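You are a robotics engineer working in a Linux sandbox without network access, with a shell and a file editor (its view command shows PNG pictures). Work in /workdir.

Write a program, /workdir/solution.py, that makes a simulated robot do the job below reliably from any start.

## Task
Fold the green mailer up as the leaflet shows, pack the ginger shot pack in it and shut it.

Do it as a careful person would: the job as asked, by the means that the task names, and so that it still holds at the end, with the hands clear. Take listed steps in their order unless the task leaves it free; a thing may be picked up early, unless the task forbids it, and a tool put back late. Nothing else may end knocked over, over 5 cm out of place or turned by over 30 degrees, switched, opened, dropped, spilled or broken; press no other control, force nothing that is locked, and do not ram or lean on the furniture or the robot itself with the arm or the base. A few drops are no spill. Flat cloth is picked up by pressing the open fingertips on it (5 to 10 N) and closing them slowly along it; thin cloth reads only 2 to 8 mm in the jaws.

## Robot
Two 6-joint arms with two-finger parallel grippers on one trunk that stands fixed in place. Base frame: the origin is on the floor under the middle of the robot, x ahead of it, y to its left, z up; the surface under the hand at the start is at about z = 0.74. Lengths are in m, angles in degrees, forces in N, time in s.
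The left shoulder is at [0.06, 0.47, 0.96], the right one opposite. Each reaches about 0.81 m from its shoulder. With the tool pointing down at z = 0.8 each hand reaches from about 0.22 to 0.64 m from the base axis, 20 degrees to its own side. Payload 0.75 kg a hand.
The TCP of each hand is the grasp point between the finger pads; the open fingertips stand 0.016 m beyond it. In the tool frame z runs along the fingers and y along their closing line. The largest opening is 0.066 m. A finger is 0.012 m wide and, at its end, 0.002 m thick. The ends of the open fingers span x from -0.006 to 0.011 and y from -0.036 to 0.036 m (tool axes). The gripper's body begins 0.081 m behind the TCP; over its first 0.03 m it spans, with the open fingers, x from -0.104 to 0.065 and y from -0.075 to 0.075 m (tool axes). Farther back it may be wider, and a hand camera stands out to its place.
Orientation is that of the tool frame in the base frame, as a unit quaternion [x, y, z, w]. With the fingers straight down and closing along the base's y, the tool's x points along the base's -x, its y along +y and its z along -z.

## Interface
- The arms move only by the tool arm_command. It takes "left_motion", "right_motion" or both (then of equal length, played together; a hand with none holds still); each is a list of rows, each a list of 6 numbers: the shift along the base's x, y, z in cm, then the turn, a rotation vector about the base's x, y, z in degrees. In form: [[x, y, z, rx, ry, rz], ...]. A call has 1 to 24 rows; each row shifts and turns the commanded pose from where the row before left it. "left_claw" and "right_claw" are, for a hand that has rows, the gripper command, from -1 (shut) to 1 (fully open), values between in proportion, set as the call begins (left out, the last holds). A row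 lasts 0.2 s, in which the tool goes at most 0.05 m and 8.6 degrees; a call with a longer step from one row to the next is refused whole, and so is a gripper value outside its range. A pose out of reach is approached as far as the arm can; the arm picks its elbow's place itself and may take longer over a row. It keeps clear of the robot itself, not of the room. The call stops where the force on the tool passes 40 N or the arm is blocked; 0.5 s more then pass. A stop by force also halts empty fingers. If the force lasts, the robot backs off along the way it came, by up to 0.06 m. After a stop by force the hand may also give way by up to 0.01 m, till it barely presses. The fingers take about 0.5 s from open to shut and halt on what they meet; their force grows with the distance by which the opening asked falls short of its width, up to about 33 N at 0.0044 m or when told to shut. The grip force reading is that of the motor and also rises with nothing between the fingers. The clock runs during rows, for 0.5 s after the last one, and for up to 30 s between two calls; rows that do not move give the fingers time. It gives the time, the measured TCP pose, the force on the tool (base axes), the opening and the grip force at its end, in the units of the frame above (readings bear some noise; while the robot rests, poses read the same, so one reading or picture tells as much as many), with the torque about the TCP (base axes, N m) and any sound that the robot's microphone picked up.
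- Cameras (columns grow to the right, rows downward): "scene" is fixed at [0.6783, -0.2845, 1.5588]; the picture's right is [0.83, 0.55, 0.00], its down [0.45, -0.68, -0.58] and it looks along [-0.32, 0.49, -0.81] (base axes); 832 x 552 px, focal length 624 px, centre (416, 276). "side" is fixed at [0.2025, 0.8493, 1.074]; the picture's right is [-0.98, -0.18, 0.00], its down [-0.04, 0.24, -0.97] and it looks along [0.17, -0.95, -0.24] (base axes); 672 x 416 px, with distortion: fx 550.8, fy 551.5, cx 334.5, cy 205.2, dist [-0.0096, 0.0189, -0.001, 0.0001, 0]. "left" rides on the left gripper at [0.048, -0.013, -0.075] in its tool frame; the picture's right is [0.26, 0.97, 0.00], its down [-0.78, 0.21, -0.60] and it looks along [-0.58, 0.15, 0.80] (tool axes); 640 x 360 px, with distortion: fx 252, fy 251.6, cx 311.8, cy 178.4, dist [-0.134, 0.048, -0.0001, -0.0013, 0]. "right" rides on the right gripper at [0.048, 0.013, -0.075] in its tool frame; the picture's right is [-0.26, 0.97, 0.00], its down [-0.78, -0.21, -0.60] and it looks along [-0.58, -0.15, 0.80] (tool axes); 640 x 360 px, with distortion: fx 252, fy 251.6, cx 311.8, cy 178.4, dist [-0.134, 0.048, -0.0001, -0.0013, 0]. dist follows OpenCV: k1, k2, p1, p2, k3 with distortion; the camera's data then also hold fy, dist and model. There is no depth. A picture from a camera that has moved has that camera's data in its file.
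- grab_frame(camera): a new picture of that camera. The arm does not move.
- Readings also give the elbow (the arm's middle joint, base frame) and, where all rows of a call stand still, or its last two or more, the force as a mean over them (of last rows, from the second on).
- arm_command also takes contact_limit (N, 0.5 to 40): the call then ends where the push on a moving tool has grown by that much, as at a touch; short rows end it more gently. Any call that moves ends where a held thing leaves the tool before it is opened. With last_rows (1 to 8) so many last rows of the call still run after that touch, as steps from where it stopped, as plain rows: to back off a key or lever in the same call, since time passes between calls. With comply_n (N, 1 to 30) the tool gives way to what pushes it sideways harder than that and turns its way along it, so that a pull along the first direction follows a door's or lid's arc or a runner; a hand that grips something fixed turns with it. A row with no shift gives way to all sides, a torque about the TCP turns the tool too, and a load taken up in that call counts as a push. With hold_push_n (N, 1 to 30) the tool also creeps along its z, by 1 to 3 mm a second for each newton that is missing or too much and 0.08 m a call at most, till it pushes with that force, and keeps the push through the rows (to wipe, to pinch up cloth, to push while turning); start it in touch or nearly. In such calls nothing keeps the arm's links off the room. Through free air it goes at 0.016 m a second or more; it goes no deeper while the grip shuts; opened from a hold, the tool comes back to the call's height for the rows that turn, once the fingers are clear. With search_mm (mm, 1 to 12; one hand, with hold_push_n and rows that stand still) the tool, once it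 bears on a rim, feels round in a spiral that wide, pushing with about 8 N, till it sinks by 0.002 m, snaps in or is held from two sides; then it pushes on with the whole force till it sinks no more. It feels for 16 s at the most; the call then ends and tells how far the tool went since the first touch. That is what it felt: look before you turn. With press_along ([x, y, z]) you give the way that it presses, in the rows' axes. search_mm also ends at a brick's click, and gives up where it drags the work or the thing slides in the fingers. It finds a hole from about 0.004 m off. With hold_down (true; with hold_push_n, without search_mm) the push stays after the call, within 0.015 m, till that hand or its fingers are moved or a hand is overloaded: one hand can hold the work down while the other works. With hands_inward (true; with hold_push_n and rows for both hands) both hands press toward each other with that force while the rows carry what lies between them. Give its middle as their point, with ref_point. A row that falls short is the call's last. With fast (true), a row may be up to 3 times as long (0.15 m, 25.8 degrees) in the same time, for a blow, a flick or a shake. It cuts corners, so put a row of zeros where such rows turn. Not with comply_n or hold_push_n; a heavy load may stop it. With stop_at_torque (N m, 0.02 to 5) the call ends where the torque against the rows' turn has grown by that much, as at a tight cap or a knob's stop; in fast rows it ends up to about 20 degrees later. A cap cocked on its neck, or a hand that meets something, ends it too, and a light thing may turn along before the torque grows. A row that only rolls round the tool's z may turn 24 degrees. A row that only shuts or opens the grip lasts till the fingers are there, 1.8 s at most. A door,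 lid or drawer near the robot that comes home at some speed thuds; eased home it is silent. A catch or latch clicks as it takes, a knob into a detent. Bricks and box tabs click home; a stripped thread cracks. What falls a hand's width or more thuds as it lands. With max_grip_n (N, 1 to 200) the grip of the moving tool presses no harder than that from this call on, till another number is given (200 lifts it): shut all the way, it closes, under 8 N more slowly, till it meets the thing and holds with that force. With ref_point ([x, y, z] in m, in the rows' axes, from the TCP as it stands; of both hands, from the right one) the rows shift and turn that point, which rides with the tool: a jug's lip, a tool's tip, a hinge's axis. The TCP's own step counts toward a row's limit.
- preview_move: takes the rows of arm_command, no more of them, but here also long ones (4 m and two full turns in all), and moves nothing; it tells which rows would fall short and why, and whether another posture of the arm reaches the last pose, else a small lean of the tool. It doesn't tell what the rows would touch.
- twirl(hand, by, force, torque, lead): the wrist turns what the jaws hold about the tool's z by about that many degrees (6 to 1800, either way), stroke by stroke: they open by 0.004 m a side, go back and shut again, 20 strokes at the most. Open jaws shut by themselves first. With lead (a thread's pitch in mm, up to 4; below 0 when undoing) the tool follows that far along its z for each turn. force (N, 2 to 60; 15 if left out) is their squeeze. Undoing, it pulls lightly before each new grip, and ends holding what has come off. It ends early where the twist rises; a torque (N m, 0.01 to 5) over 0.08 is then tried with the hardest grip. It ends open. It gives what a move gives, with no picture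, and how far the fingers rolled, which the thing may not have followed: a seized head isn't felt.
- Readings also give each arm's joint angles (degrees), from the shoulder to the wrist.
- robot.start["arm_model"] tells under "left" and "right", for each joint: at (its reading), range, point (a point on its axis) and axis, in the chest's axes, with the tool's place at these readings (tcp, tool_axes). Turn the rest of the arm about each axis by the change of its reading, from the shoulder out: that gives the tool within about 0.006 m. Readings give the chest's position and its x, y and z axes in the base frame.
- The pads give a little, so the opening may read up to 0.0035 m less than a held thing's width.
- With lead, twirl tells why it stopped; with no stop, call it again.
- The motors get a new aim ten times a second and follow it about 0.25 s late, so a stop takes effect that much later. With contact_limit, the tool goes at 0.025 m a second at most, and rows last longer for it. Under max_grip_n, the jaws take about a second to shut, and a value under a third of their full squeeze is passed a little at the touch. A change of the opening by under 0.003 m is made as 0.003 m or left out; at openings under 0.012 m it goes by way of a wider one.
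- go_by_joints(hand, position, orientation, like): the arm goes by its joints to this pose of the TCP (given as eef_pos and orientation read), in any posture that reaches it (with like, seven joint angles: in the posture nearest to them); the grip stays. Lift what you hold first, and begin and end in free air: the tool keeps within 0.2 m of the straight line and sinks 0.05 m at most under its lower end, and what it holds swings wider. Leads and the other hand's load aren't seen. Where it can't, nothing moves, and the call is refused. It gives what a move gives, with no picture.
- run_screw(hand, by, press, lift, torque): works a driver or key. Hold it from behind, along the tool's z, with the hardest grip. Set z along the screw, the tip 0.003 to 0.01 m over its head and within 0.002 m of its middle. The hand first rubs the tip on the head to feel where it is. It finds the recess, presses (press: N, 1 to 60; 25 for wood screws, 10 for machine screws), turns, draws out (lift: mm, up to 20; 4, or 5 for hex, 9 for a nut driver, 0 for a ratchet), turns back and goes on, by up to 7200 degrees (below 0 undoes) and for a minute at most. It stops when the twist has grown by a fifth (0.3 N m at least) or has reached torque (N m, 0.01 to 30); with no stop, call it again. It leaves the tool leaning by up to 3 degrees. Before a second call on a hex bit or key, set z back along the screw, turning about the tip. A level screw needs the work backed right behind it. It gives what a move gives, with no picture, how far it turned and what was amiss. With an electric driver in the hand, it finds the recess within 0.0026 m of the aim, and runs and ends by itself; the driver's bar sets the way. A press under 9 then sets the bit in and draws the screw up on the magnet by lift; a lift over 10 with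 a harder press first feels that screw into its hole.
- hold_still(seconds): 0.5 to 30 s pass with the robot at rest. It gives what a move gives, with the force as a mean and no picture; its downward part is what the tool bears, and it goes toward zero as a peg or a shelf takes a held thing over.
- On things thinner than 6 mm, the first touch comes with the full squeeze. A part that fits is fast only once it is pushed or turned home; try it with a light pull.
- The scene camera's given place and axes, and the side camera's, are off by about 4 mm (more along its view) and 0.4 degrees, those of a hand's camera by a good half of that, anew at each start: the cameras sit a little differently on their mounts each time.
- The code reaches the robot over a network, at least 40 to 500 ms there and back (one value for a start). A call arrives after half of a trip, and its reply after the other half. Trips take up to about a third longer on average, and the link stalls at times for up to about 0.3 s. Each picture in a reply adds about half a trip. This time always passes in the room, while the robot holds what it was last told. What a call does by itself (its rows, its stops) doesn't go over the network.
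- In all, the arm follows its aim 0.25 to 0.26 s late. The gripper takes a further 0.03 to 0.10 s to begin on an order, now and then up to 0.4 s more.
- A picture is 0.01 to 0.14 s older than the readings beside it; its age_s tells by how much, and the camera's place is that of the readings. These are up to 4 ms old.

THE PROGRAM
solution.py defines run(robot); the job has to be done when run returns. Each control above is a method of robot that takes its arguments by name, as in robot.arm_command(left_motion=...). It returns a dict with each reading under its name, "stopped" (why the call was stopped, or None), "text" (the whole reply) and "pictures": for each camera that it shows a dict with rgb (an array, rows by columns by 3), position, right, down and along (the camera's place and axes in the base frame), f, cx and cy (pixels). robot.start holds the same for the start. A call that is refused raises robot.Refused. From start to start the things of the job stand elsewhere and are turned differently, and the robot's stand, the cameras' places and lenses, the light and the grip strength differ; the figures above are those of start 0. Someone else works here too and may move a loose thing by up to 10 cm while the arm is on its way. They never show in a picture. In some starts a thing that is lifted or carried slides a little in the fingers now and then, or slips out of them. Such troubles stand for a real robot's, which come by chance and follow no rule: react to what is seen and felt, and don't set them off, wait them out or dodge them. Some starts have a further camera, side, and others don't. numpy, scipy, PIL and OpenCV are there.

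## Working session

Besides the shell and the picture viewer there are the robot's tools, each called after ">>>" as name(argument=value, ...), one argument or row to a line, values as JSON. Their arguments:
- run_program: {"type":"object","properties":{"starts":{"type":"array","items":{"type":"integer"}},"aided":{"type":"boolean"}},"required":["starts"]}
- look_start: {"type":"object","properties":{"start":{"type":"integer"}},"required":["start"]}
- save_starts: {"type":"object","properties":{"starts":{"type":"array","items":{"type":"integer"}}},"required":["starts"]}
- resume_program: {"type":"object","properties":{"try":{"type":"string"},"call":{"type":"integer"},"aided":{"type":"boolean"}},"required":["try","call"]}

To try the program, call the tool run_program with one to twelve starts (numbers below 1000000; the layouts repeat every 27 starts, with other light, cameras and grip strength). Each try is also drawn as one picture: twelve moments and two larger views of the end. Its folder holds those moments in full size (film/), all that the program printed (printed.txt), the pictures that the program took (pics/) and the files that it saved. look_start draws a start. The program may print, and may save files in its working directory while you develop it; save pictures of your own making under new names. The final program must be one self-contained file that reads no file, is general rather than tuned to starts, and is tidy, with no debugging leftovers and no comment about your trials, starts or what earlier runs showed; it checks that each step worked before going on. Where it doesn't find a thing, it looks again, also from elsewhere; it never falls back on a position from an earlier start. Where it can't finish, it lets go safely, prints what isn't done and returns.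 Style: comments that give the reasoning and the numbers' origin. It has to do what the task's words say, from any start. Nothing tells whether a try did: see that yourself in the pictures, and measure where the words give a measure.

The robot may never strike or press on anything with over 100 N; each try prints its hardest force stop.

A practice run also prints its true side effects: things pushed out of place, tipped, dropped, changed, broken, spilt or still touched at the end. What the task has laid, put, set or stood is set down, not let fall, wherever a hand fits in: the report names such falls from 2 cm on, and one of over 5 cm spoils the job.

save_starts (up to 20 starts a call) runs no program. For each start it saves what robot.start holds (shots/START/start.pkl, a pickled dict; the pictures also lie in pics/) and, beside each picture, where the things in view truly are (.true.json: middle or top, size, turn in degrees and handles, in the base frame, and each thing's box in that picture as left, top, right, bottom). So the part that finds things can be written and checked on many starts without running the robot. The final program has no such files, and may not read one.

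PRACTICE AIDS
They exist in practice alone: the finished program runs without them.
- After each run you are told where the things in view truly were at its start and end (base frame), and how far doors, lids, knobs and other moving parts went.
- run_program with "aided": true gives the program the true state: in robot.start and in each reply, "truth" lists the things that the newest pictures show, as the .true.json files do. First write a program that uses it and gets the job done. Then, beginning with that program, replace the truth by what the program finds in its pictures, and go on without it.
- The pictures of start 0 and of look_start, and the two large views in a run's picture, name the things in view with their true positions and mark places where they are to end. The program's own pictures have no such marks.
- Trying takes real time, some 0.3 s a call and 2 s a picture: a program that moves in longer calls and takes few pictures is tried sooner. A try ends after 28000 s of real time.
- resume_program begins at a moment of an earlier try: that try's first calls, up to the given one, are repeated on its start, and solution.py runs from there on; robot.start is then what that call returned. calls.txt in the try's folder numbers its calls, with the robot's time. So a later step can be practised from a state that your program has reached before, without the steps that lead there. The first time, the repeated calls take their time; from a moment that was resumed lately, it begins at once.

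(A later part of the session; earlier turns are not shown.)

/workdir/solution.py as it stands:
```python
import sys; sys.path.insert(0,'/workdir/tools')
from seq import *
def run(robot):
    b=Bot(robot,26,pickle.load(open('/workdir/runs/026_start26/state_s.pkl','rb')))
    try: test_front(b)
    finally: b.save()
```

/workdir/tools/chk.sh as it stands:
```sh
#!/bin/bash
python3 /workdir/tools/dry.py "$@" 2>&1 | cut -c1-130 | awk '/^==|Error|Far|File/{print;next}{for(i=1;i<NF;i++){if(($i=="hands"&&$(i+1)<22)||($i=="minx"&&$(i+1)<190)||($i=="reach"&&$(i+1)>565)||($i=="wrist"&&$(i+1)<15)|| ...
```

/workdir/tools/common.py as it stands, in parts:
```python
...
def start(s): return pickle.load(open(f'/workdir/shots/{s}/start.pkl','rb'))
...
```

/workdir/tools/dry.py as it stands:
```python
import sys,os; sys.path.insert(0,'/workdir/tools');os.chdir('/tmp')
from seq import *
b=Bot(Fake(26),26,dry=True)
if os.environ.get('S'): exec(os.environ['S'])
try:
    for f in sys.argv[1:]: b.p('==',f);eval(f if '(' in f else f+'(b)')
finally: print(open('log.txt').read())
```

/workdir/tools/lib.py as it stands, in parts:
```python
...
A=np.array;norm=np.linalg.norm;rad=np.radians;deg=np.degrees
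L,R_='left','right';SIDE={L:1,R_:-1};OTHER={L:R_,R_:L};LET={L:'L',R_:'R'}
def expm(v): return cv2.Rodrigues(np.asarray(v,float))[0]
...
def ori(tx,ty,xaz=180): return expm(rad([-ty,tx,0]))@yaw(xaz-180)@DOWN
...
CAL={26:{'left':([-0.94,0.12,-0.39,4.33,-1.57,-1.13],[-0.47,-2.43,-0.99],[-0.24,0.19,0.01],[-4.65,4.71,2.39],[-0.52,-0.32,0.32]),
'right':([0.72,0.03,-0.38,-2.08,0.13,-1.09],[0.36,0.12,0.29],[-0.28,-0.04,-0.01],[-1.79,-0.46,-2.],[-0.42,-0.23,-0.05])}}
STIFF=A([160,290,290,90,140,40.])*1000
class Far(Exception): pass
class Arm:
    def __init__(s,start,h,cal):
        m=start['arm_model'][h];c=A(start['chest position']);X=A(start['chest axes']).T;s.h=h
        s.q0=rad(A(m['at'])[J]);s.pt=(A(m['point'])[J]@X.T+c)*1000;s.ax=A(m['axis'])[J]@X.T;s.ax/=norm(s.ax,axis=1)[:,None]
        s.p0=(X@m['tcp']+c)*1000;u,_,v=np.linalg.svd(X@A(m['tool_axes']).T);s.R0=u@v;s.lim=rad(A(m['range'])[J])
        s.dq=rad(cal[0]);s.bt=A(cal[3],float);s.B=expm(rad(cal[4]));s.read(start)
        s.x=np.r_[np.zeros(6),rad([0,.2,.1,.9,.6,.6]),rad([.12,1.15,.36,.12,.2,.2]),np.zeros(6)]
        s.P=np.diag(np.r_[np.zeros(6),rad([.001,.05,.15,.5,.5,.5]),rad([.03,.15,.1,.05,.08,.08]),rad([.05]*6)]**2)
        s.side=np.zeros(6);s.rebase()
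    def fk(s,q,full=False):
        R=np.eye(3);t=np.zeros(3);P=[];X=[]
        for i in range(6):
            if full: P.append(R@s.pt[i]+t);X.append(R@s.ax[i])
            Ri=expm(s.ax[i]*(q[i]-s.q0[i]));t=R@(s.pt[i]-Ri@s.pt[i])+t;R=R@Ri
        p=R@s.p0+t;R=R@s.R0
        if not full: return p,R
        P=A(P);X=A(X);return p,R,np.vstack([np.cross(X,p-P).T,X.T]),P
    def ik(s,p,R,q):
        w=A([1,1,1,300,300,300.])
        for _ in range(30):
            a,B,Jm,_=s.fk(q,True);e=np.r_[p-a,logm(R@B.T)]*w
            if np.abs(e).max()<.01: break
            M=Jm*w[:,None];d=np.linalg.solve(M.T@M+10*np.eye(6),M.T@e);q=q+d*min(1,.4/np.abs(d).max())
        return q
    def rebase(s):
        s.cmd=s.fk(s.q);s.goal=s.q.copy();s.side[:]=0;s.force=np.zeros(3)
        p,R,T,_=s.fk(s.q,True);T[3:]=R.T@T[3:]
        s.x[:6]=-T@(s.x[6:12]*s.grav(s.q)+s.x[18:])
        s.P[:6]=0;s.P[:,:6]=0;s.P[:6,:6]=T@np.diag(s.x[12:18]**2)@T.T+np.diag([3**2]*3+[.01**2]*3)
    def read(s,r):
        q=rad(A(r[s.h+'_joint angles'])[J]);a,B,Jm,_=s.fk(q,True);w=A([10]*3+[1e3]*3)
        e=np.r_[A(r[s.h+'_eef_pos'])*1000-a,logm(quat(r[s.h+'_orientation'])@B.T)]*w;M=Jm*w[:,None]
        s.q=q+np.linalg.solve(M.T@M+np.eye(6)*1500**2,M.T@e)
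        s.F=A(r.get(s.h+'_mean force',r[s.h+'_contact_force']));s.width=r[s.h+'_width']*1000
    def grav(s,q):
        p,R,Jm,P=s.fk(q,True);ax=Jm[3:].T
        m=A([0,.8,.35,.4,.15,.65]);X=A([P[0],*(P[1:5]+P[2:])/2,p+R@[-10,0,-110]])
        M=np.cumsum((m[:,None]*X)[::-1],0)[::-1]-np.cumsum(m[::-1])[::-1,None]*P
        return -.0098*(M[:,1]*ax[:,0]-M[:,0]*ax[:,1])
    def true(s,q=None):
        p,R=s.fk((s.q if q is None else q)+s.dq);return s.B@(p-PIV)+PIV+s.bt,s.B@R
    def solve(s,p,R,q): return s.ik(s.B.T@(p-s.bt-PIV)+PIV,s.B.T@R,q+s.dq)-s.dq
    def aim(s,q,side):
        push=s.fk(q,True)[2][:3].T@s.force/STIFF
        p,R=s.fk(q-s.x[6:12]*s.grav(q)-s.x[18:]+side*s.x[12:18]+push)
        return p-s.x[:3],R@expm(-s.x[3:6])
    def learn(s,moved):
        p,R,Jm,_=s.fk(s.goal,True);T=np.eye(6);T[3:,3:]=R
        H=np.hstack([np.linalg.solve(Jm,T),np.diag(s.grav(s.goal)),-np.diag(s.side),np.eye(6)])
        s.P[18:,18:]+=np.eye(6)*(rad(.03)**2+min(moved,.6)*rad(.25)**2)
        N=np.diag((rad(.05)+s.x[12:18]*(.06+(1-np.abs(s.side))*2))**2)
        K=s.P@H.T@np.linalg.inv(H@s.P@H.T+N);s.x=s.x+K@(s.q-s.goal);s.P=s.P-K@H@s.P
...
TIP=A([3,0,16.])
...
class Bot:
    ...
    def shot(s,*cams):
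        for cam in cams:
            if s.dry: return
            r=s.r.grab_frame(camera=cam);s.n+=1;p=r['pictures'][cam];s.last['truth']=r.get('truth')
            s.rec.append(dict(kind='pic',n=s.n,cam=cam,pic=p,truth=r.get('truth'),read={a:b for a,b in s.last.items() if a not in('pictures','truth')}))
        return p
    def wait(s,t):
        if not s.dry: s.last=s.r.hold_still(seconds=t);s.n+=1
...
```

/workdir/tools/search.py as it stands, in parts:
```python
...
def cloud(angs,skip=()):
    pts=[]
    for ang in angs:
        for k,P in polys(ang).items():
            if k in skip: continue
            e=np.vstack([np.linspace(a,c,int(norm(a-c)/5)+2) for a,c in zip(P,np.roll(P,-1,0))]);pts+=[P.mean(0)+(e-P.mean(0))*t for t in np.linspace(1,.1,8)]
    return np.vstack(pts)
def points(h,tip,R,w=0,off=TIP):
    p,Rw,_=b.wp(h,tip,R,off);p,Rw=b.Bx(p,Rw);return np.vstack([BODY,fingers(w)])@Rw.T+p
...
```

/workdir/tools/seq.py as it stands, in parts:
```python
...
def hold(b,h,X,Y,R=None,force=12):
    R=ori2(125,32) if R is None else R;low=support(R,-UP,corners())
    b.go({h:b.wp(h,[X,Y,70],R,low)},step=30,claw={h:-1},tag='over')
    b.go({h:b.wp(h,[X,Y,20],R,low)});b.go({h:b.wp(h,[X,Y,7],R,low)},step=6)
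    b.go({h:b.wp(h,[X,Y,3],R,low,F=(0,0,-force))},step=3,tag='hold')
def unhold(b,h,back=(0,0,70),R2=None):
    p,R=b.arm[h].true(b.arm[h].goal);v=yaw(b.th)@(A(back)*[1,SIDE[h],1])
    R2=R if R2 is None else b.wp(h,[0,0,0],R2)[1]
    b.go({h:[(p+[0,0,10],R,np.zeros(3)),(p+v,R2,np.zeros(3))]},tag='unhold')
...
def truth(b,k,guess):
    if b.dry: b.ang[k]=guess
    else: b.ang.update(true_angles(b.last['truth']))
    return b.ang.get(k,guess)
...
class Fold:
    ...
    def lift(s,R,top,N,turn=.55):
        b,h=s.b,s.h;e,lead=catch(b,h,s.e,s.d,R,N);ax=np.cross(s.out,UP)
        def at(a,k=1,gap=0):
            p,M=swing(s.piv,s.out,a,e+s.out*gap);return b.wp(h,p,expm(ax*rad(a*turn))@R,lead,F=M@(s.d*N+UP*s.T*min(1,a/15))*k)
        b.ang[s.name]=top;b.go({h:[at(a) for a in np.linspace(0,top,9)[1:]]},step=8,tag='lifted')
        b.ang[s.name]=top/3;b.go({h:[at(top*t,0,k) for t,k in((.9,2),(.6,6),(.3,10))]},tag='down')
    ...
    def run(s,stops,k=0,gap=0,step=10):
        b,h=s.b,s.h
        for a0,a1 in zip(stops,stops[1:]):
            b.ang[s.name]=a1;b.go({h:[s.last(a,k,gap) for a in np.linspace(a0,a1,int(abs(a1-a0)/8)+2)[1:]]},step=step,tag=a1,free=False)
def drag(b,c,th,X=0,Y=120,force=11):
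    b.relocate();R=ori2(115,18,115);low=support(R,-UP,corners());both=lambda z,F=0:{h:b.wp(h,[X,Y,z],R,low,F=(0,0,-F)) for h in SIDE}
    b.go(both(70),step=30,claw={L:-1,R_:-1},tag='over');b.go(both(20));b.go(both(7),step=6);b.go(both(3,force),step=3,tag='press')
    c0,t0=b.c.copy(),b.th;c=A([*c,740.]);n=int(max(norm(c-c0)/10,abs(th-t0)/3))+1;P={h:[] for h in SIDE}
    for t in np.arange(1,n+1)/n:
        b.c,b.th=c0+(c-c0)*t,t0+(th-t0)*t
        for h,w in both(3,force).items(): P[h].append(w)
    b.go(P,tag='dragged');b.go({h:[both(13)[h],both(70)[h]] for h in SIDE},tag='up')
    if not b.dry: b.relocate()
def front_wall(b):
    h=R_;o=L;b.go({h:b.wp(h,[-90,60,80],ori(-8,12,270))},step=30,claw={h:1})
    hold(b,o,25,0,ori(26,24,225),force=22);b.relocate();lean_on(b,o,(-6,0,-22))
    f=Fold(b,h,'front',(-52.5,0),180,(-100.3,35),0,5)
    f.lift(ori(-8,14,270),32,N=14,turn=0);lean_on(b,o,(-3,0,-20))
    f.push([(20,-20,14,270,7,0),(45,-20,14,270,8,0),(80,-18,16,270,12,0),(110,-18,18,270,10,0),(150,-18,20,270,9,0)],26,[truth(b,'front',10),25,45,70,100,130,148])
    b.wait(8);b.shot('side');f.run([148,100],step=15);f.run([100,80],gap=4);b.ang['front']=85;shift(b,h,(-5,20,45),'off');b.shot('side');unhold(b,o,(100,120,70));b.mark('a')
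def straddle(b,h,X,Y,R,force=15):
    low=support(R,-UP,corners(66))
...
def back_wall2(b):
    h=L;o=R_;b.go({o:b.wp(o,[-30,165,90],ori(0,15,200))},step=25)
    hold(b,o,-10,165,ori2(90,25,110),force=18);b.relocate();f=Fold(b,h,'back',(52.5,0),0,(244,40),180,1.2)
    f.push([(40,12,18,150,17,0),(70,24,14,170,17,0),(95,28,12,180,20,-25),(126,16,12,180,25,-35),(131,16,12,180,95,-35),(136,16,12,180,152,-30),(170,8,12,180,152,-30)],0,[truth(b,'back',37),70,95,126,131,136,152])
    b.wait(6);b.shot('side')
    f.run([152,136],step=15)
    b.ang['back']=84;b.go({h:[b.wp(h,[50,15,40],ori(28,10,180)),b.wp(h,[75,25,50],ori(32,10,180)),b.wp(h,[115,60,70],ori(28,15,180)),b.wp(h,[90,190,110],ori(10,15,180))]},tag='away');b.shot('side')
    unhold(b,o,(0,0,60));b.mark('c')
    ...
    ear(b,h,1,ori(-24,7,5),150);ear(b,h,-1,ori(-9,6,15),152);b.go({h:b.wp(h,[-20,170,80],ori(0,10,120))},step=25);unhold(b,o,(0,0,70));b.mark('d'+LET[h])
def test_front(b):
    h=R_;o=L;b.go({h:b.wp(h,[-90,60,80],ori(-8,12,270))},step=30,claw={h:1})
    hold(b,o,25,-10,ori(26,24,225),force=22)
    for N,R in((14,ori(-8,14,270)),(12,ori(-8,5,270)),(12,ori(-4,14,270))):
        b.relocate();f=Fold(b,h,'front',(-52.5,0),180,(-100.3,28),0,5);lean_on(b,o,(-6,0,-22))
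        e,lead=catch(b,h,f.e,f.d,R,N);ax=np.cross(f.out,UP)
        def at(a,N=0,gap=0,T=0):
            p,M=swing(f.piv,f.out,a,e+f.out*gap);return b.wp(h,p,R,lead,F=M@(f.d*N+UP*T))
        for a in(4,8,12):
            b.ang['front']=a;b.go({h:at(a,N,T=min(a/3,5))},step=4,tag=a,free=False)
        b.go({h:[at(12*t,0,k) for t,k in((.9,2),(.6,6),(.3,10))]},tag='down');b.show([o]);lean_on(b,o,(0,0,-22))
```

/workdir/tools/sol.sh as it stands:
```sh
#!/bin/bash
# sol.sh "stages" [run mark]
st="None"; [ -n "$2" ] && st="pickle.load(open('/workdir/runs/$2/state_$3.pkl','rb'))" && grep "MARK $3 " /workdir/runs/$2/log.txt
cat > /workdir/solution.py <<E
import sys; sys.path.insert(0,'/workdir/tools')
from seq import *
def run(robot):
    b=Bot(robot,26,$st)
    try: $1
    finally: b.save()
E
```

```bash
cd /workdir; cat $(ls -d runs/* | tail -1)/log.txt
```

```text
9 over l(24,-14,73) e(1.2,-0.9,0.7) F(-4,2,1) | 0,0,1 0 0 
12 hold l(24,-12,6) e(1.9,0.7,0.5) F(-3,6,26) | -0,-1,1 0 0 
17 near r(-82,30,5) e(-5.9,1.7,-0.6) F(-6,-12,14) | 0,0,1 0 0 
18 edge r(-67,31,6) e(0.3,2.1,-0.3) F(-14,-10,7) | 0,0,1 0 0 
  stall 0.3 z 0.0 free 19.7
19 4 r(-67,31,7) e(0.0,2.1,-2.8) F(-12,-8,-3) | 0,0,1 0 0 
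20 8 r(-67,31,8) e(-0.3,2.1,-5.0) F(-13,-6,-4) | 0,0,1 0 0 front=2
21 12 r(-67,31,10) e(-0.6,2.0,-5.9) F(-12,-7,-4) | 0,0,1 1 0 front=5
22 down r(-77,29,9) e(0.7,0.5,-0.4) F(3,5,-2) | 0,0,1 1 0 front=1
22  l(25,-11,6) e(1.9,0.6,0.6) F(3,7,27) | 0,0,1 1 0 
28 near r(-80,29,5) e(-3.2,0.9,-0.3) F(-6,-10,10) | 0,0,1 0 0 
29 edge r(-68,29,5) e(-0.3,0.5,-0.4) F(-12,-7,9) | 0,0,1 0 0 
  stall -0.3 z -0.1 free 16.3
30 4 r(-68,29,5) e(0.0,0.5,-3.4) F(-10,-3,-3) | 0,0,1 0 0 
31 8 r(-68,29,8) e(-0.2,0.7,-4.2) F(-10,-3,-3) | 0,0,1 0 0 front=4
32 12 r(-67,29,11) e(-0.1,0.8,-4.8) F(-11,-7,-4) | 0,0,1 0 0 front=8
33 down r(-75,26,10) e(2.7,-2.0,1.0) F(2,5,-2) | 0,0,1 0 0 front=0
33  l(24,-12,6) e(1.9,0.2,0.6) F(1,10,27) | 0,0,1 0 0 
39 near r(-81,29,3) e(-5.0,0.8,-0.4) F(-6,-9,13) | 0,0,1 0 0 
40 edge r(-69,30,3) e(-2.1,1.4,-0.1) F(-12,-8,14) | 0,0,1 0 0 
  stall -2.1 z 0.3 free 16.7
41 4 r(-68,30,4) e(1.5,1.8,-3.1) F(-6,2,-3) | 0,0,1 0 0 
42 8 r(-68,30,6) e(1.4,1.9,-4.4) F(-8,-1,-4) | 0,0,1 0 0 front=3
43 12 r(-67,31,10) e(1.1,2.3,-3.5) F(-9,-3,-5) | 0,0,1 0 0 front=8
44 down r(-79,28,6) e(0.1,-0.5,-1.7) F(3,6,-2) | 0,0,1 0 0 front=1
44  l(24,-12,6) e(1.8,-0.1,0.7) F(3,7,24) | 0,0,1 0 0 
```

```bash
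cd /workdir; python3 - <<'E'
s=open('tools/seq.py').read()
s=s[:s.index('def test_front(b):')]
s=s.replace("hold(b,o,25,0,ori(26,24,225),force=22)","hold(b,o,27,-8,ori(27,24,225),force=22)").replace("(-100.3,35),0,5)","(-100.3,30),0,4)").replace("f.lift(ori(-8,14,270),32,N=14,turn=0)","f.lift(ori(-8,12,270),38,N=13,turn=0)")
s=s.replace("for h,w in both(3,force).items(): P[h].append(w)","""for h,(p,Rw,F) in both(3,force).items():
            v=p-(P[h][-1][0] if P[h] else b.arm[h].true(b.arm[h].goal)[0]);P[h].append((p,Rw,F+v/max(norm(v),2)*force*.35))""").replace("force=11):","force=13):")
open('tools/seq.py','w').write(s)
E
tools/chk.sh "drag(b,(350,80),35)" front_wall;  tools/sol.sh "drag(b,(350,80),35);b.mark('s');front_wall(b)"
```

```text
== drag(b,(350,80),35)
== front_wall
```

>>> run_program(
  starts=[26],
  aided=true,
)

```text
start 26: the program ran to its end; ended at 91 s after 38 calls; force stops 0; side effects: none; picture: runs/029_start26/film.png
truly, at the start (base frame, m): green mailer middle [0.358, 0.054, 0.741], turned -93.0 degrees; ginger shot pack middle [0.537, -0.212, 0.758], turned 97.0 degrees; green mailer inside top [0.362, 0.054, 0.743], turned -93.0 degrees; kale wad middle [0.481, -0.35, 0.764], turned -85.0 degrees; pineapple cube middle [0.41, -0.375, 0.764], turned -111.0 degrees; green mailer right inner wall middle [0.35, -0.112, 0.741], turned to 0.0 degrees (shut 90.0, open 0.0); green mailer right wall top middle [0.351, -0.085, 0.741], turned to 0.0 degrees (shut 90.0, open 0.0); kale wad middle [0.477, -0.407, 0.764], turned -98.0 degrees; pineapple cube middle [0.405, -0.435, 0.764], turned -97.0 degrees; green mailer right back ear middle [0.428, -0.057, 0.741], turned to 0.0 degrees (shut 90.0, open 0.0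); green mailer right outer wall middle [0.353, -0.058, 0.741], turned to 0.0 degrees (shut 90.0, open 0.0); green mailer front wall middle [0.282, 0.058, 0.741], turned to 0.0 degrees (shut 90.0, open 0.0); small chopping board middle [0.445, -0.435, 0.746], turned -90.0 degrees; green mailer left front ear middle [0.288, 0.165, 0.741], turned to -0.0 degrees (shut 90.0, open 0.0); green mailer right lid wing middle [0.506, -0.047, 0.741], turned to 0.0 degrees (shut 90.0, open 0.0); green mailer right front ear middle [0.278, -0.05, 0.741], turned to -0.0 degrees (shut 90.0, open 0.0)
truly, at the end (base frame, m): green mailer middle [0.354, 0.085, 0.741], turned -58.0 degrees; ginger shot pack middle [0.537, -0.212, 0.758], turned 97.0 degrees; green mailer inside top [0.358, 0.087, 0.743], turned -58.0 degrees; green mailer left lid wing middle [0.435, 0.245, 0.742], turned to 0.0 degrees (shut 90.0, open 0.0); green mailer right front ear middle [0.361, -0.037, 0.764], turned to -9.9 degrees (shut 90.0, open 0.0); green mailer front wall middle [0.308, 0.056, 0.765], turned to 85.7 degrees (shut 90.0, open 0.0); green mailer left back ear middle [0.362, 0.216, 0.742], turned to 0.0 degrees (shut 90.0, open 0.0); green mailer right outer wall middle [0.413, -0.011, 0.742], turned to 0.0 degrees (shut 90.0, open 0.0); green mailer right wall top middle [0.428, -0.034, 0.742], turned to 0.2 degrees (shut 90.0, open 0.0); green mailer lid middle [0.483, 0.164, 0.742], turned to -0.0 degrees (shut 90.0, open 0.0); green mailer back wall middle [0.42, 0.125, 0.742], turned to 0.0 degrees (shut 90.0, open 0.0); green mailer left outer wall middle [0.295, 0.18, 0.742], turned to 0.0 degrees (shut 90.0, open 0.0); green mailer left wall top middle [0.281, 0.204, 0.742],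 turned to 0.3 degrees (shut 90.0, open 0.0); green mailer right inner wall middle [0.442, -0.057, 0.742], turned to -0.0 degrees (shut 90.0, open 0.0); green mailer left inner wall middle [0.267, 0.227, 0.742], turned to -0.0 degrees (shut 90.0, open 0.0); green mailer tuck flap middle [0.544, 0.201, 0.741], turned to 0.0 degrees (shut 90.0, open 0.0)
truly, parts that move: green mailer right inner wall turns from 90 (shut) to 0 (open) degrees: 0 at the start, 0 to 0 on the way, -0 at the end; green mailer right wall top turns from 90 (shut) to 0 (open) degrees: 0 at the start, 0 to 0.2 on the way, 0.2 at the end; green mailer right back ear turns from 90 (shut) to 0 (open) degrees: 0 at the start, 0 to 0 on the way, 0 at the end; green mailer right outer wall turns from 90 (shut) to 0 (open) degrees: 0 at the start, 0 to 0 on the way, 0 at the end; green mailer front wall turns from 90 (shut) to 0 (open) degrees: 0 at the start, 0 to 144.6 on the way, 85.7 at the end; green mailer left front ear turns from 90 (shut) to 0 (open) degrees: -0 at the start, -23.6 to -0 on the way, -9.9 at the end; green mailer right lid wing turns from 90 (shut) to 0 (open) degrees: 0 at the start, 0 to 0 on the way, 0 at the end; green mailer right front ear turns from 90 (shut) to 0 (open) degrees: -0 at the start, -23.6 to -0 on the way, -9.9 at the end
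```

```bash
cd /workdir; cat $(ls -d runs/* | tail -1)/log.txt
```

```text
1 over l(3,117,67) e(0.8,0.4,-4.2) F(-1,0,2) r(3,119,69) e(0.8,2.6,-2.8) F(-2,-3,0) | 0,0,1 0 0 
4 press l(0,117,4) e(-1.7,0.8,-0.2) F(-2,5,23) r(1,116,5) e(-1.3,0.3,0.5) F(-1,-3,18) | 0,0,1 0 0 
5 dragged l(-1,119,3) e(-2.4,2.7,-0.9) F(4,-1,1) r(2,116,5) e(0.1,-0.2,1.1) F(-7,-8,13) | 8,-1,1 -4 0 
6 up l(-1,114,75) e(-2.9,-2.3,3.6) F(1,-0,-4) r(4,115,73) e(1.8,-1.0,1.8) F(0,-0,-2) | 8,1,2 -3 0 
MARK s call 6
10 over l(27,-11,75) e(3.0,-0.7,2.2) F(-3,2,2) | 0,0,2 0 0 
13 hold l(25,-10,6) e(0.6,0.2,0.8) F(-2,6,23) | -1,-1,1 0 0 
18 near r(-81,31,6) e(-4.2,0.2,-0.3) F(-6,-8,12) | 0,0,1 0 0 
19 edge r(-68,31,6) e(-0.3,1.0,-0.2) F(-12,-10,7) | 0,0,1 0 0 
  stall -0.3 z 0.0 free 15.7
20 lifted r(-64,32,25) e(-6.1,1.0,-10.6) F(-12,-7,-3) | 0,0,1 0 0 front=24
21 down r(-77,30,18) e(-0.2,-0.5,0.7) F(3,4,-1) | 0,0,1 0 0 front=7
24 low r(-100,27,6) e(-2.0,1.1,-0.9) F(-1,-4,5) | 0,0,1 0 0 
25 edge r(-87,26,7) e(-1.2,0.1,-0.5) F(-5,-6,2) | 0,0,1 0 0 
26 25 r(-85,26,16) e(-3.1,-0.2,-3.0) F(-5,-4,-4) | 0,0,1 0 0 front=18
27 45 r(-82,26,23) e(-9.1,-0.2,-8.9) F(-9,-8,-4) | 1,-1,1 0 0 front=27
28 70 r(-56,25,42) e(-1.4,-1.6,1.0) F(-7,-6,1) | 1,-1,1 0 0 front=69
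29 100 r(-36,25,43) e(-1.1,-1.4,-0.3) F(-7,-6,3) | 1,-1,1 0 0 front=99
30 130 r(-19,25,36) e(-2.2,-1.3,-0.6) F(-6,-6,4) | 1,-1,1 0 0 front=128
31 148 r(-12,25,30) e(-3.7,-1.3,1.7) F(-8,-10,9) | 1,-1,1 0 0 front=142 fearL=-15 fearR=-15
34 100 r(-36,25,43) e(-0.8,-1.3,-0.1) F(3,5,-2) | 1,-1,1 0 0 front=100 fearL=-10 fearR=-10
35 80 r(-49,26,46) e(-0.2,0.1,0.1) F(3,5,-2) | 1,-1,1 0 0 front=86
36 off r(-55,47,90) e(-1.6,1.0,-0.2) F(2,4,-2) | 1,-1,1 0 0 
38 unhold l(122,109,75) e(-3.0,-1.1,-0.2) F(4,-2,-3) | -1,2,1 0 0 
MARK a call 38
```

```bash
cd /workdir; cat > tools/j_an.py <<'E'
import sys; sys.path.insert(0,'/workdir/tools')
from lib import *
import common
np.set_printoptions(precision=2,suppress=True)
st=common.start(26);D={L:[],R_:[]}
for run in('024','026','027','029'):
    rec=pickle.load(open(f'/workdir/runs/{run}_start26/rec.pkl','rb'))
    for h in(L,R_):
        a=Arm(st,h,CAL[26][h]);p,R=a.cmd;qc=a.q.copy();side=np.zeros(6)
        for r in rec:
            if r['kind']!='move' or h+'_motion' not in r['args']: continue
            qm0=a.q.copy()
            for row in r['args'][h+'_motion']:
                p=p+A(row[:3])*10;R=expm(rad(row[3:]))@R;q=a.ik(p,R,qc);side=np.clip(side+(q-qc)/rad([.2,1.5,.5,.2,.3,.3]),-1,1);qc=q
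            d=r['read'];a.read(d);Jm=a.fk(a.q,True)[2];tau=Jm[:3].T@A(d[h+'_contact_force'])/1000+Jm[3:].T@A(d[h+'_wrist_torque'])
            low=min(a.true()[0][2]+(a.true()[1]@TIP)[2],999)-740
            D[h].append((deg(qc-a.q),tau,side.copy(),a.grav(a.q),low,deg(a.q-qm0)))
for h in D:
    e,tau,side,g,low,mv=map(A,zip(*D[h]))
    for j in(0,1,2,4):
        ok=(np.abs(side[:,j])>.99)&(mv[:,j]*side[:,j]>.5);free=ok&(low>60)
        X=np.c_[side[:,j],side[:,j]*g[:,j],g[:,j],np.ones(len(g))]
        for nm,y in(('e',e[:,j]),('tau',tau[:,j])):
            c=np.linalg.lstsq(X[free],y[free],rcond=None)[0];print(h,j,nm,'side,side*g,g,1',c,'rms',(y-X@c)[free].std().round(3),free.sum(),'g',g[free,j].min().round(1),g[free,j].max().round(1))
        X=np.c_[tau[:,j],side[:,j],g[:,j],np.ones(len(g))];c=np.linalg.lstsq(X[ok],e[ok,j],rcond=None)[0];print('   all: e~tau,side,g,1',c,'rms',(e[:,j]-X@c)[ok].std().round(3),ok.sum())
E
python3 tools/j_an.py
```

```text
left 0 e side,side*g,g,1 [0.31 0.   0.   0.43] rms 0.413 38 g 0.0 0.0
left 0 tau side,side*g,g,1 [-0.51  0.    0.   -0.41] rms 0.535 38 g 0.0 0.0
   all: e~tau,side,g,1 [-0.38  0.15  0.    0.34] rms 0.296 78
left 1 e side,side*g,g,1 [-0.32  0.21 -0.14  1.13] rms 0.361 42 g 4.5 8.9
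left 1 tau side,side*g,g,1 [-1.28  0.17 -0.06  0.34] rms 0.498 42 g 4.5 8.9
   all: e~tau,side,g,1 [-0.22  1.07 -0.32  2.39] rms 0.471 101
left 2 e side,side*g,g,1 [ 1.61 -0.33 -0.72  1.37] rms 0.648 39 g 2.5 3.7
left 2 tau side,side*g,g,1 [ 1.56 -0.85  0.17 -0.5 ] rms 0.409 39 g 2.5 3.7
   all: e~tau,side,g,1 [-0.18  0.26  0.05 -0.97] rms 0.66 89
left 4 e side,side*g,g,1 [ 0.25  1.45 -4.77  0.26] rms 0.651 35 g -0.2 0.3
left 4 tau side,side*g,g,1 [ 0.1  -0.29  1.16 -0.28] rms 0.756 35 g -0.2 0.3
   all: e~tau,side,g,1 [ 0.12  0.26 -5.04 -0.17] rms 0.816 97
right 0 e side,side*g,g,1 [ 0.2   0.    0.   -0.08] rms 0.33 22 g -0.0 -0.0
right 0 tau side,side*g,g,1 [-0.28  0.    0.   -0.03] rms 0.288 22 g -0.0 -0.0
   all: e~tau,side,g,1 [-0.39  0.06  0.   -0.27] rms 0.315 69
right 1 e side,side*g,g,1 [ 0.86  0.04 -0.49  3.22] rms 0.274 27 g 6.1 8.9
right 1 tau side,side*g,g,1 [ 0.59 -0.08  0.4  -2.69] rms 0.414 27 g 6.1 8.9
   all: e~tau,side,g,1 [-0.22  1.14 -0.3   1.82] rms 0.217 87
right 2 e side,side*g,g,1 [16.17 -4.67 -2.18  7.04] rms 0.288 22 g 3.3 3.6
right 2 tau side,side*g,g,1 [ 4.17 -1.55 -2.01  6.91] rms 0.386 22 g 3.3 3.6
   all: e~tau,side,g,1 [-0.11  0.22  0.31 -1.35] rms 0.413 80
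right 4 e side,side*g,g,1 [-0.89  2.39 -1.74  0.01] rms 0.253 22 g 0.0 0.2
right 4 tau side,side*g,g,1 [ 1.17 -7.24  1.6  -0.7 ] rms 0.567 22 g 0.0 0.2
   all: e~tau,side,g,1 [-0.13  0.03  0.83 -0.84] rms 0.587 85
```

```bash
cd /workdir; python3 - <<'E'
s=open('tools/lib.py').read()
s=s.replace("STIFF=A([160,290,290,90,140,40.])*1000","STIFF=A([160,290,290,90,140,40.])*1000;GEAR=A([.2,.65,.25,.2,.2,.2])")
s=s.replace("rad([.12,1.15,.36,.12,.2,.2]),np.zeros(6)]","rad([.12,.27,.2,.12,.2,.2]),np.zeros(6)]")
s=s.replace("T@np.diag(s.x[12:18]**2)@T.T","T@np.diag(s.band(s.q)**2)@T.T")
s=s.replace("""        p,R=s.fk(q-s.x[6:12]*s.grav(q)-s.x[18:]+side*s.x[12:18]+push)""","""        p,R=s.fk(q-s.x[6:12]*s.grav(q)-s.x[18:]+side*s.band(q,push)+push)""")
s=s.replace("    def aim(s,q,side):","    def band(s,q,push=0): return s.x[12:18]+GEAR*np.abs(s.grav(q)*1000/STIFF-push)\n    def aim(s,q,side):")
s=s.replace("N=np.diag((rad(.05)+s.x[12:18]*(.06","N=np.diag((rad(.05)+s.band(s.goal)*(.06")
open('tools/lib.py','w').write(s)
s=open('tools/seq.py').read()
s=s.replace("(150,-18,20,270,9,0)],26,[truth(b,'front',10),25,45,70,100,130,148])","(150,-18,20,270,9,0)],26,[truth(b,'front',10),45,100,143])").replace("f.run([148,100],step=15)","f.run([143,100],step=15)").replace("b.wait(8);b.shot('side');f.run","b.wait(8);f.run").replace("'off');b.shot('side');unhold(b,o,(100","'off');unhold(b,o,(100")
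s=s.replace("""    b.wait(6);b.shot('side')
    f.run([152""","""    b.wait(8)
    f.run([152""").replace("tag='away');b.shot('side')","tag='away')")
open('tools/seq.py','w').write(s)
E
tools/chk.sh "drag(b,(350,80),35)" front_wall back_wall back_wall2 "drag(b,(400,40),0)" "ears(b,L)" "ears(b,R_)" ;  tools/sol.sh "drag(b,(350,80),35);b.mark('s');front_wall(b);back_wall(b);back_wall2(b)"
```

```text
== drag(b,(350,80),35)
== front_wall
== back_wall
== back_wall2
== drag(b,(400,40),0)
dragged l r 13 table 59 hands 70 reach 536 wrist 16 minx 199 l:fearL* 4 r:wingR 1 13 28 -39 14 31 -26
== ears(b,L)
over l 4 table 110 hands 178 reach 443 wrist 32 minx 388 l:tuck 5 r:wingR 16 -23 32 -122
low l 4 table 60 hands 164 reach 450 wrist 27 minx 325 l:wingL 1 r:wingR 16 -27 27 -116
45 l 8 table 60 hands 164 reach 444 wrist 24 minx 276 l:wingL 0 r:wingR 16 -36 24 -104
== ears(b,R_)
over r 4 table 110 hands 178 reach 488 wrist 37 minx 388 l:wingL 16 r:tuck 5 -17 38 -116
low r 4 table 60 hands 164 reach 497 wrist 34 minx 325 l:wingL 16 r:wingR 1 -19 34 -112
45 r 8 table 60 hands 164 reach 492 wrist 30 minx 276 l:wingL 16 r:wingR 0 -25 30 -102
```

>>> run_program(
  starts=[26],
  aided=true,
)

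```text
start 26: the program ran to its end; ended at 196 s after 74 calls; force stops 0; side effects: none; picture: runs/030_start26/film.png
truly, at the start (base frame, m): green mailer middle [0.358, 0.054, 0.741], turned -93.0 degrees; ginger shot pack middle [0.537, -0.212, 0.758], turned 97.0 degrees; green mailer inside top [0.362, 0.054, 0.743], turned -93.0 degrees; kale wad middle [0.481, -0.35, 0.764], turned -85.0 degrees; pineapple cube middle [0.41, -0.375, 0.764], turned -111.0 degrees; green mailer right inner wall middle [0.35, -0.112, 0.741], turned to 0.0 degrees (shut 90.0, open 0.0); green mailer right wall top middle [0.351, -0.085, 0.741], turned to 0.0 degrees (shut 90.0, open 0.0); kale wad middle [0.477, -0.407, 0.764], turned -98.0 degrees; pineapple cube middle [0.405, -0.435, 0.764], turned -97.0 degrees; green mailer right back ear middle [0.428, -0.057, 0.741], turned to 0.0 degrees (shut 90.0, open 0.0); green mailer right outer wall middle [0.353, -0.058, 0.741], turned to 0.0 degrees (shut 90.0, open 0.0); green mailer front wall middle [0.282, 0.058, 0.741], turned to 0.0 degrees (shut 90.0, open 0.0); small chopping board middle [0.445, -0.435, 0.746], turned -90.0 degrees; green mailer left front ear middle [0.288, 0.165, 0.741], turned to -0.0 degrees (shut 90.0, open 0.0); green mailer right lid wing middle [0.506, -0.047, 0.741], turned to 0.0 degrees (shut 90.0, open 0.0); green mailer right front ear middle [0.278, -0.05, 0.741], turned to -0.0 degrees (shut 90.0, open 0.0)
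truly, at the end (base frame, m): green mailer middle [0.347, 0.075, 0.741], turned -55.0 degrees; ginger shot pack middle [0.537, -0.212, 0.758], turned 97.0 degrees; green mailer inside top [0.35, 0.078, 0.743], turned -55.0 degrees; green mailer right inner wall middle [0.441, -0.062, 0.742], turned to 0.1 degrees (shut 90.0, open 0.0); green mailer right wall top middle [0.426, -0.04, 0.742], turned to -0.1 degrees (shut 90.0, open 0.0); green mailer right outer wall middle [0.411, -0.017, 0.742], turned to 0.0 degrees (shut 90.0, open 0.0); green mailer right front ear middle [0.361, -0.045, 0.764], turned to -0.9 degrees (shut 90.0, open 0.0); green mailer right lid wing middle [0.451, 0.033, 0.841], turned to -0.0 degrees (shut 90.0, open 0.0); green mailer right back ear middle [0.454, 0.019, 0.764], turned to -3.9 degrees (shut 90.0, open 0.0); green mailer left lid wing middle [0.344, 0.188, 0.841], turned to 1.4 degrees (shut 90.0, open 0.0); green mailer left back ear middle [0.333, 0.196, 0.764], turned to -3.9 degrees (shut 90.0, open 0.0); green mailer left inner wall middle [0.253, 0.213, 0.742], turned to -0.0 degrees (shut 90.0, open 0.0); green mailer left wall top middle [0.268, 0.191, 0.742], turned to 0.2 degrees (shut 90.0, open 0.0); green mailer left outer wall middle [0.283, 0.168, 0.742], turned to 0.0 degrees (shut 90.0, open 0.0); green mailer lid middle [0.398, 0.11, 0.84], turned to 1.3 degrees (shut 90.0, open 0.0); green mailer front wall middle [0.301, 0.044, 0.765], turned to 80.7 degrees (shut 90.0, open 0.0)
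truly, parts that move: green mailer right inner wall turns from 90 (shut) to 0 (open) degrees: 0 at the start, 0 to 0.2 on the way, 0.1 at the end; green mailer right wall top turns from 90 (shut) to 0 (open) degrees: 0 at the start, -0.2 to 0.1 on the way, -0.1 at the end; green mailer right back ear turns from 90 (shut) to 0 (open) degrees: 0 at the start, -16.3 to 0 on the way, -3.9 at the end; green mailer right outer wall turns from 90 (shut) to 0 (open) degrees: 0 at the start, 0 to 0.2 on the way, 0 at the end; green mailer front wall turns from 90 (shut) to 0 (open) degrees: 0 at the start, 0 to 137 on the way, 80.7 at the end; green mailer left front ear turns from 90 (shut) to 0 (open) degrees: -0 at the start, -5.2 to -0 on the way, -0.9 at the end; green mailer right lid wing turns from 90 (shut) to 0 (open) degrees: 0 at the start, 0 to 0 on the way, -0 at the end; green mailer right front ear turns from 90 (shut) to 0 (open) degrees: -0 at the start, -5.2 to -0 on the way, -0.9 at the end
```

```bash
cd /workdir; grep -vE "^[0-9]+ (over|low|off|up|unhold)" $(ls -d runs/* | tail -1)/log.txt
```

```text
4 press l(1,117,4) e(-0.9,1.2,-0.1) F(1,-0,15) r(1,117,5) e(-1.2,0.7,0.6) F(1,0,10) | 0,0,1 0 0 
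5 dragged l(-1,118,3) e(-2.5,2.3,-1.0) F(6,-3,7) r(1,117,6) e(-1.3,0.9,1.1) F(-6,-7,8) | -3,-2,2 -3 0 
MARK s call 6
13 hold l(25,-10,6) e(0.3,1.0,0.5) F(-5,5,21) | 0,-1,1 0 0 
18 near r(-81,31,5) e(-4.4,0.5,-0.4) F(-6,-10,9) | 0,0,1 0 0 
19 edge r(-68,31,6) e(-0.3,0.7,-0.3) F(-16,-13,7) | 0,0,1 0 0 
  stall -0.3 z -0.0 free 15.8
20 lifted r(-46,42,37) e(11.5,11.8,1.6) F(-1,-1,-2) | 4,-1,1 2 0 front=6
21 down r(-78,31,17) e(-0.9,0.3,-0.5) F(3,5,-2) | 4,-1,1 2 0 
25 edge r(-83,26,8) e(2.4,0.1,0.4) F(-4,-6,2) | 4,-1,1 2 0 
26 45 r(-77,26,26) e(-4.5,-0.5,-6.3) F(-8,-9,-3) | 4,-1,1 2 0 front=29
27 100 r(-36,24,42) e(-0.4,-2.7,-1.0) F(-7,-6,2) | 4,-1,1 2 0 front=92
28 143 r(-12,23,33) e(-1.1,-3.6,1.9) F(-7,-6,5) | 4,-1,1 2 0 front=136 fearL=-2 fearR=-2
30 100 r(-35,25,42) e(0.2,-0.9,-1.0) F(1,4,-3) | 4,-1,1 2 0 front=94
31 80 r(-48,26,46) e(0.7,-0.5,0.5) F(3,5,-2) | 4,-1,1 2 0 front=81
MARK a call 33
39 hold r(-58,13,7) e(-0.7,2.4,-0.1) F(1,1,9) | 2,-0,1 2 0 
43 near l(172,79,7) e(1.1,2.1,0.2) F(0,2,7) | 0,0,1 0 0 
44 edge l(163,75,7) e(0.9,0.5,0.1) F(6,4,4) | 0,0,1 0 0 
  stall -1.1 z 0.3 free 6.9
45 lifted l(137,72,66) e(-7.1,-3.3,-1.4) F(2,-2,-2) | -1,-0,1 0 0 back=2
46 down l(171,74,27) e(-0.4,-0.6,0.2) F(-4,2,0) | -1,-0,1 0 0 
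49 edge l(162,73,8) e(0.5,-1.9,0.6) F(4,-0,-3) | -1,-0,1 0 0 
50 30 l(149,75,58) e(4.8,0.2,0.6) F(6,2,-1) | -1,-0,1 1 0 back=16 lid=11 wingL=5
51 60 l(94,77,109) e(1.9,-1.4,1.3) F(4,-0,-1) | -1,-0,1 1 0 back=48 lid=13
52 88 l(26,86,125) e(0.4,-1.0,0.1) F(3,0,-1) | -1,-0,1 1 0 back=80 lid=10 wingL=4
53 60 l(92,78,109) e(-0.6,-1.0,-0.2) F(-2,3,0) | -1,-0,1 1 0 back=55 lid=4
54 40 l(140,73,85) e(0.2,-1.1,0.6) F(-3,1,1) | -1,-0,1 1 0 back=36 lid=1 wingL=1
MARK b call 56
61 hold r(-12,162,6) e(-1.5,1.3,0.8) F(-6,-6,17) | -3,-1,2 1 0 
64 edge l(215,38,94) e(-2.0,-1.4,1.0) F(5,-2,-2) | 0,0,2 0 0 
65 70 l(121,41,162) e(-2.0,-0.1,0.0) F(5,-2,-1) | 0,0,2 0 0 back=66 lid=5
66 95 l(43,11,171) e(-0.3,-1.2,0.5) F(-2,3,-1) | 0,0,2 0 0 back=89 lid=8
67 126 l(-42,4,137) e(-1.9,1.1,1.1) F(1,-0,3) | 0,0,2 0 0 back=120
68 131 l(-7,2,77) e(-1.6,-0.3,2.3) F(1,-1,4) | 0,0,2 0 0 back=128 lid=6
69 136 l(25,6,35) e(-4.6,-1.8,5.5) F(-2,-1,8) | 0,0,1 0 0 back=135 lid=2
70 152 l(22,5,31) e(-1.0,-2.1,9.9) F(-3,5,16) | 0,0,1 0 0 back=141 bearL=-7 bearR=-7
72 136 l(29,5,33) e(-0.4,-2.7,3.5) F(-3,2,3) | 0,0,2 0 0 back=133 bearL=-4 bearR=-4
73 away l(90,191,110) e(-0.3,0.8,-0.4) F(3,-1,-1) | 0,0,2 0 0 back=84
MARK c call 74
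```

```bash
cd /workdir; cat > /tmp/s1.py <<'E'
import sys; sys.path.insert(0,'/workdir/tools')
from search import *
b.c=A([400,20,740.]);b.th=0
ang=[{'back':80,'front':82},{'back':88,'front':82}]
def multi(h,tips,angs,skip,n=8,cap=20,xs=range(0,360,15),w=0,other=None,lim=40,ok=lambda R:True):
    T1=cKDTree(cloud(angs));T2=cKDTree(cloud(angs,skip));T3=cKDTree(other) if other is not None else None;res=[];a=b.arm[h];nb=len(BODY)
    for tx in range(-lim,lim+1,5):
      for ty in range(-lim,lim+1,5):
        if np.hypot(tx,ty)>lim+1: continue
        for xaz in xs:
            R=ori(tx,ty,xaz);c=cap
            if not ok(R): continue
            for t in tips:
                P=points(h,t,R,w);c=min(c,P[:nb,2].min(),T2.query(P[nb:],distance_upper_bound=30)[0].min()*1.5)
                if c>5: c=min(c,T1.query(P[:nb:2],distance_upper_bound=30)[0].min())
                if c>5 and T3: c=min(c,T3.query(P[::2],distance_upper_bound=50)[0].min()-8)
                if c<5: break
            if c>5: res.append((c,tx,ty,xaz))
    res.sort(key=lambda r:-r[0]+np.hypot(r[1],r[2])*.05);out={}
    for c,tx,ty,xaz in res:
        if xaz//30 in out: continue
        Q=[]
        for t in tips:
            p,R,_=b.wp(h,t,ori(tx,ty,xaz));q=a.solve(p,R,a.solve(p,DOWN,a.q0));q[5]=(q[5]+np.pi)%(2*np.pi)-np.pi;X=a.fk(q,True)[3]
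            if norm(a.true(q)[0]-p)>1 or abs(deg(q[5]))>165 or deg(q[4])<14 or deg(q[4])>110 or norm(X[4]-X[1])>570: break
            Q.append(q)
        else: out[xaz//30]=f'[{tx},{ty},{xaz}] c{c:.0f} J5 {deg(min(q[4] for q in Q)):.0f} J6 {deg(Q[0][5]):.0f}'
        if len(out)>=n: break
    print('  '+'; '.join(out.values()))
if __name__=='__main__':
  multi(L,[[75,124,18],[30,120,18],[8,85,18],[22,52,18]],ang,['bearL'])
  multi(L,[[-75,124,18],[-30,120,18],[-8,85,18],[-22,52,18]],[{**a,'bearL':85} for a in ang],['fearL'])
E
sed -n '5,31p' /tmp/s1.py >> tools/search.py; python3 /tmp/s1.py
```

```text
  [-15,25,180] c7 J5 17 J6 5; [-35,10,330] c6 J5 19 J6 -101; [-15,30,315] c6 J5 15 J6 119; [-35,5,0] c5 J5 26 J6 -80; [-35,10,285] c5 J5 19 J6 -147
  [-10,0,0] c16 J5 40 J6 -114; [-5,35,345] c15 J5 24 J6 121; [-10,35,180] c14 J5 20 J6 -58; [-15,0,90] c12 J5 37 J6 -15; [-5,15,30] c12 J5 27 J6 -114; [-10,35,165] c12 J5 20 J6 -73; [-10,35,270] c11 J5 20 J6 29; [-10,35,75] c11 J5 19 J6 -164
```

```bash
cd /workdir; cat > /tmp/s2.py <<'E'
import sys; sys.path.insert(0,'/workdir/tools')
from search import *
b.c=A([400,20,740.]);b.th=0
ang=[{'back':80,'front':82},{'back':86,'front':82}]
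for t in([72,125,20],[50,125,20],[30,120,20],[8,85,20],[22,52,20]):
    print(t);multi(L,[t],ang,['bearL'],lim=45,n=7,xs=range(0,360,15))
E
python3 /tmp/s2.py
```

```text
[72, 125, 20]
  [5,30,270] c20 J5 51 J6 92; [10,30,225] c20 J5 59 J6 50; [10,30,240] c20 J5 59 J6 65; [0,35,75] c20 J5 44 J6 -113; [0,35,90] c20 J5 44 J6 -98; [0,35,300] c20 J5 44 J6 110; [25,25,45] c20 J5 82 J6 -118
[50, 125, 20]
  [-20,20,285] c20 J5 15 J6 132; [-25,15,0] c20 J5 15 J6 -114; [-25,15,315] c20 J5 15 J6 -160; [-25,15,330] c20 J5 15 J6 -144; [-5,30,255] c20 J5 34 J6 69; [-30,10,165] c20 J5 20 J6 75; [-10,30,120] c20 J5 28 J6 -69
[30, 120, 20]
  [-20,10,15] c20 J5 25 J6 -105; [-20,10,165] c20 J5 26 J6 44; [-20,10,330] c20 J5 25 J6 -150; [-25,0,180] c20 J5 36 J6 77; [-25,0,300] c20 J5 35 J6 -162; [-20,15,285] c20 J5 19 J6 156; [-25,10,30] c20 J5 22 J6 -73
[8, 85, 20]
  [-15,0,0] c20 J5 46 J6 -116; [-15,0,345] c20 J5 46 J6 -131; [-15,5,30] c20 J5 39 J6 -89; [-10,15,180] c20 J5 33 J6 40; [-20,0,315] c20 J5 42 J6 -153; [-25,0,60] c20 J5 40 J6 -39; [-25,0,210] c20 J5 39 J6 110
[22, 52, 20]
  [-20,0,0] c20 J5 47 J6 -110; [-25,0,30] c20 J5 44 J6 -72; [-25,0,330] c20 J5 44 J6 -132; [-25,20,195] c20 J5 15 J6 88; [-35,15,165] c20 J5 22 J6 102; [-30,0,315] c19 J5 42 J6 -138; [-30,0,60] c18 J5 43 J6 -33
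```

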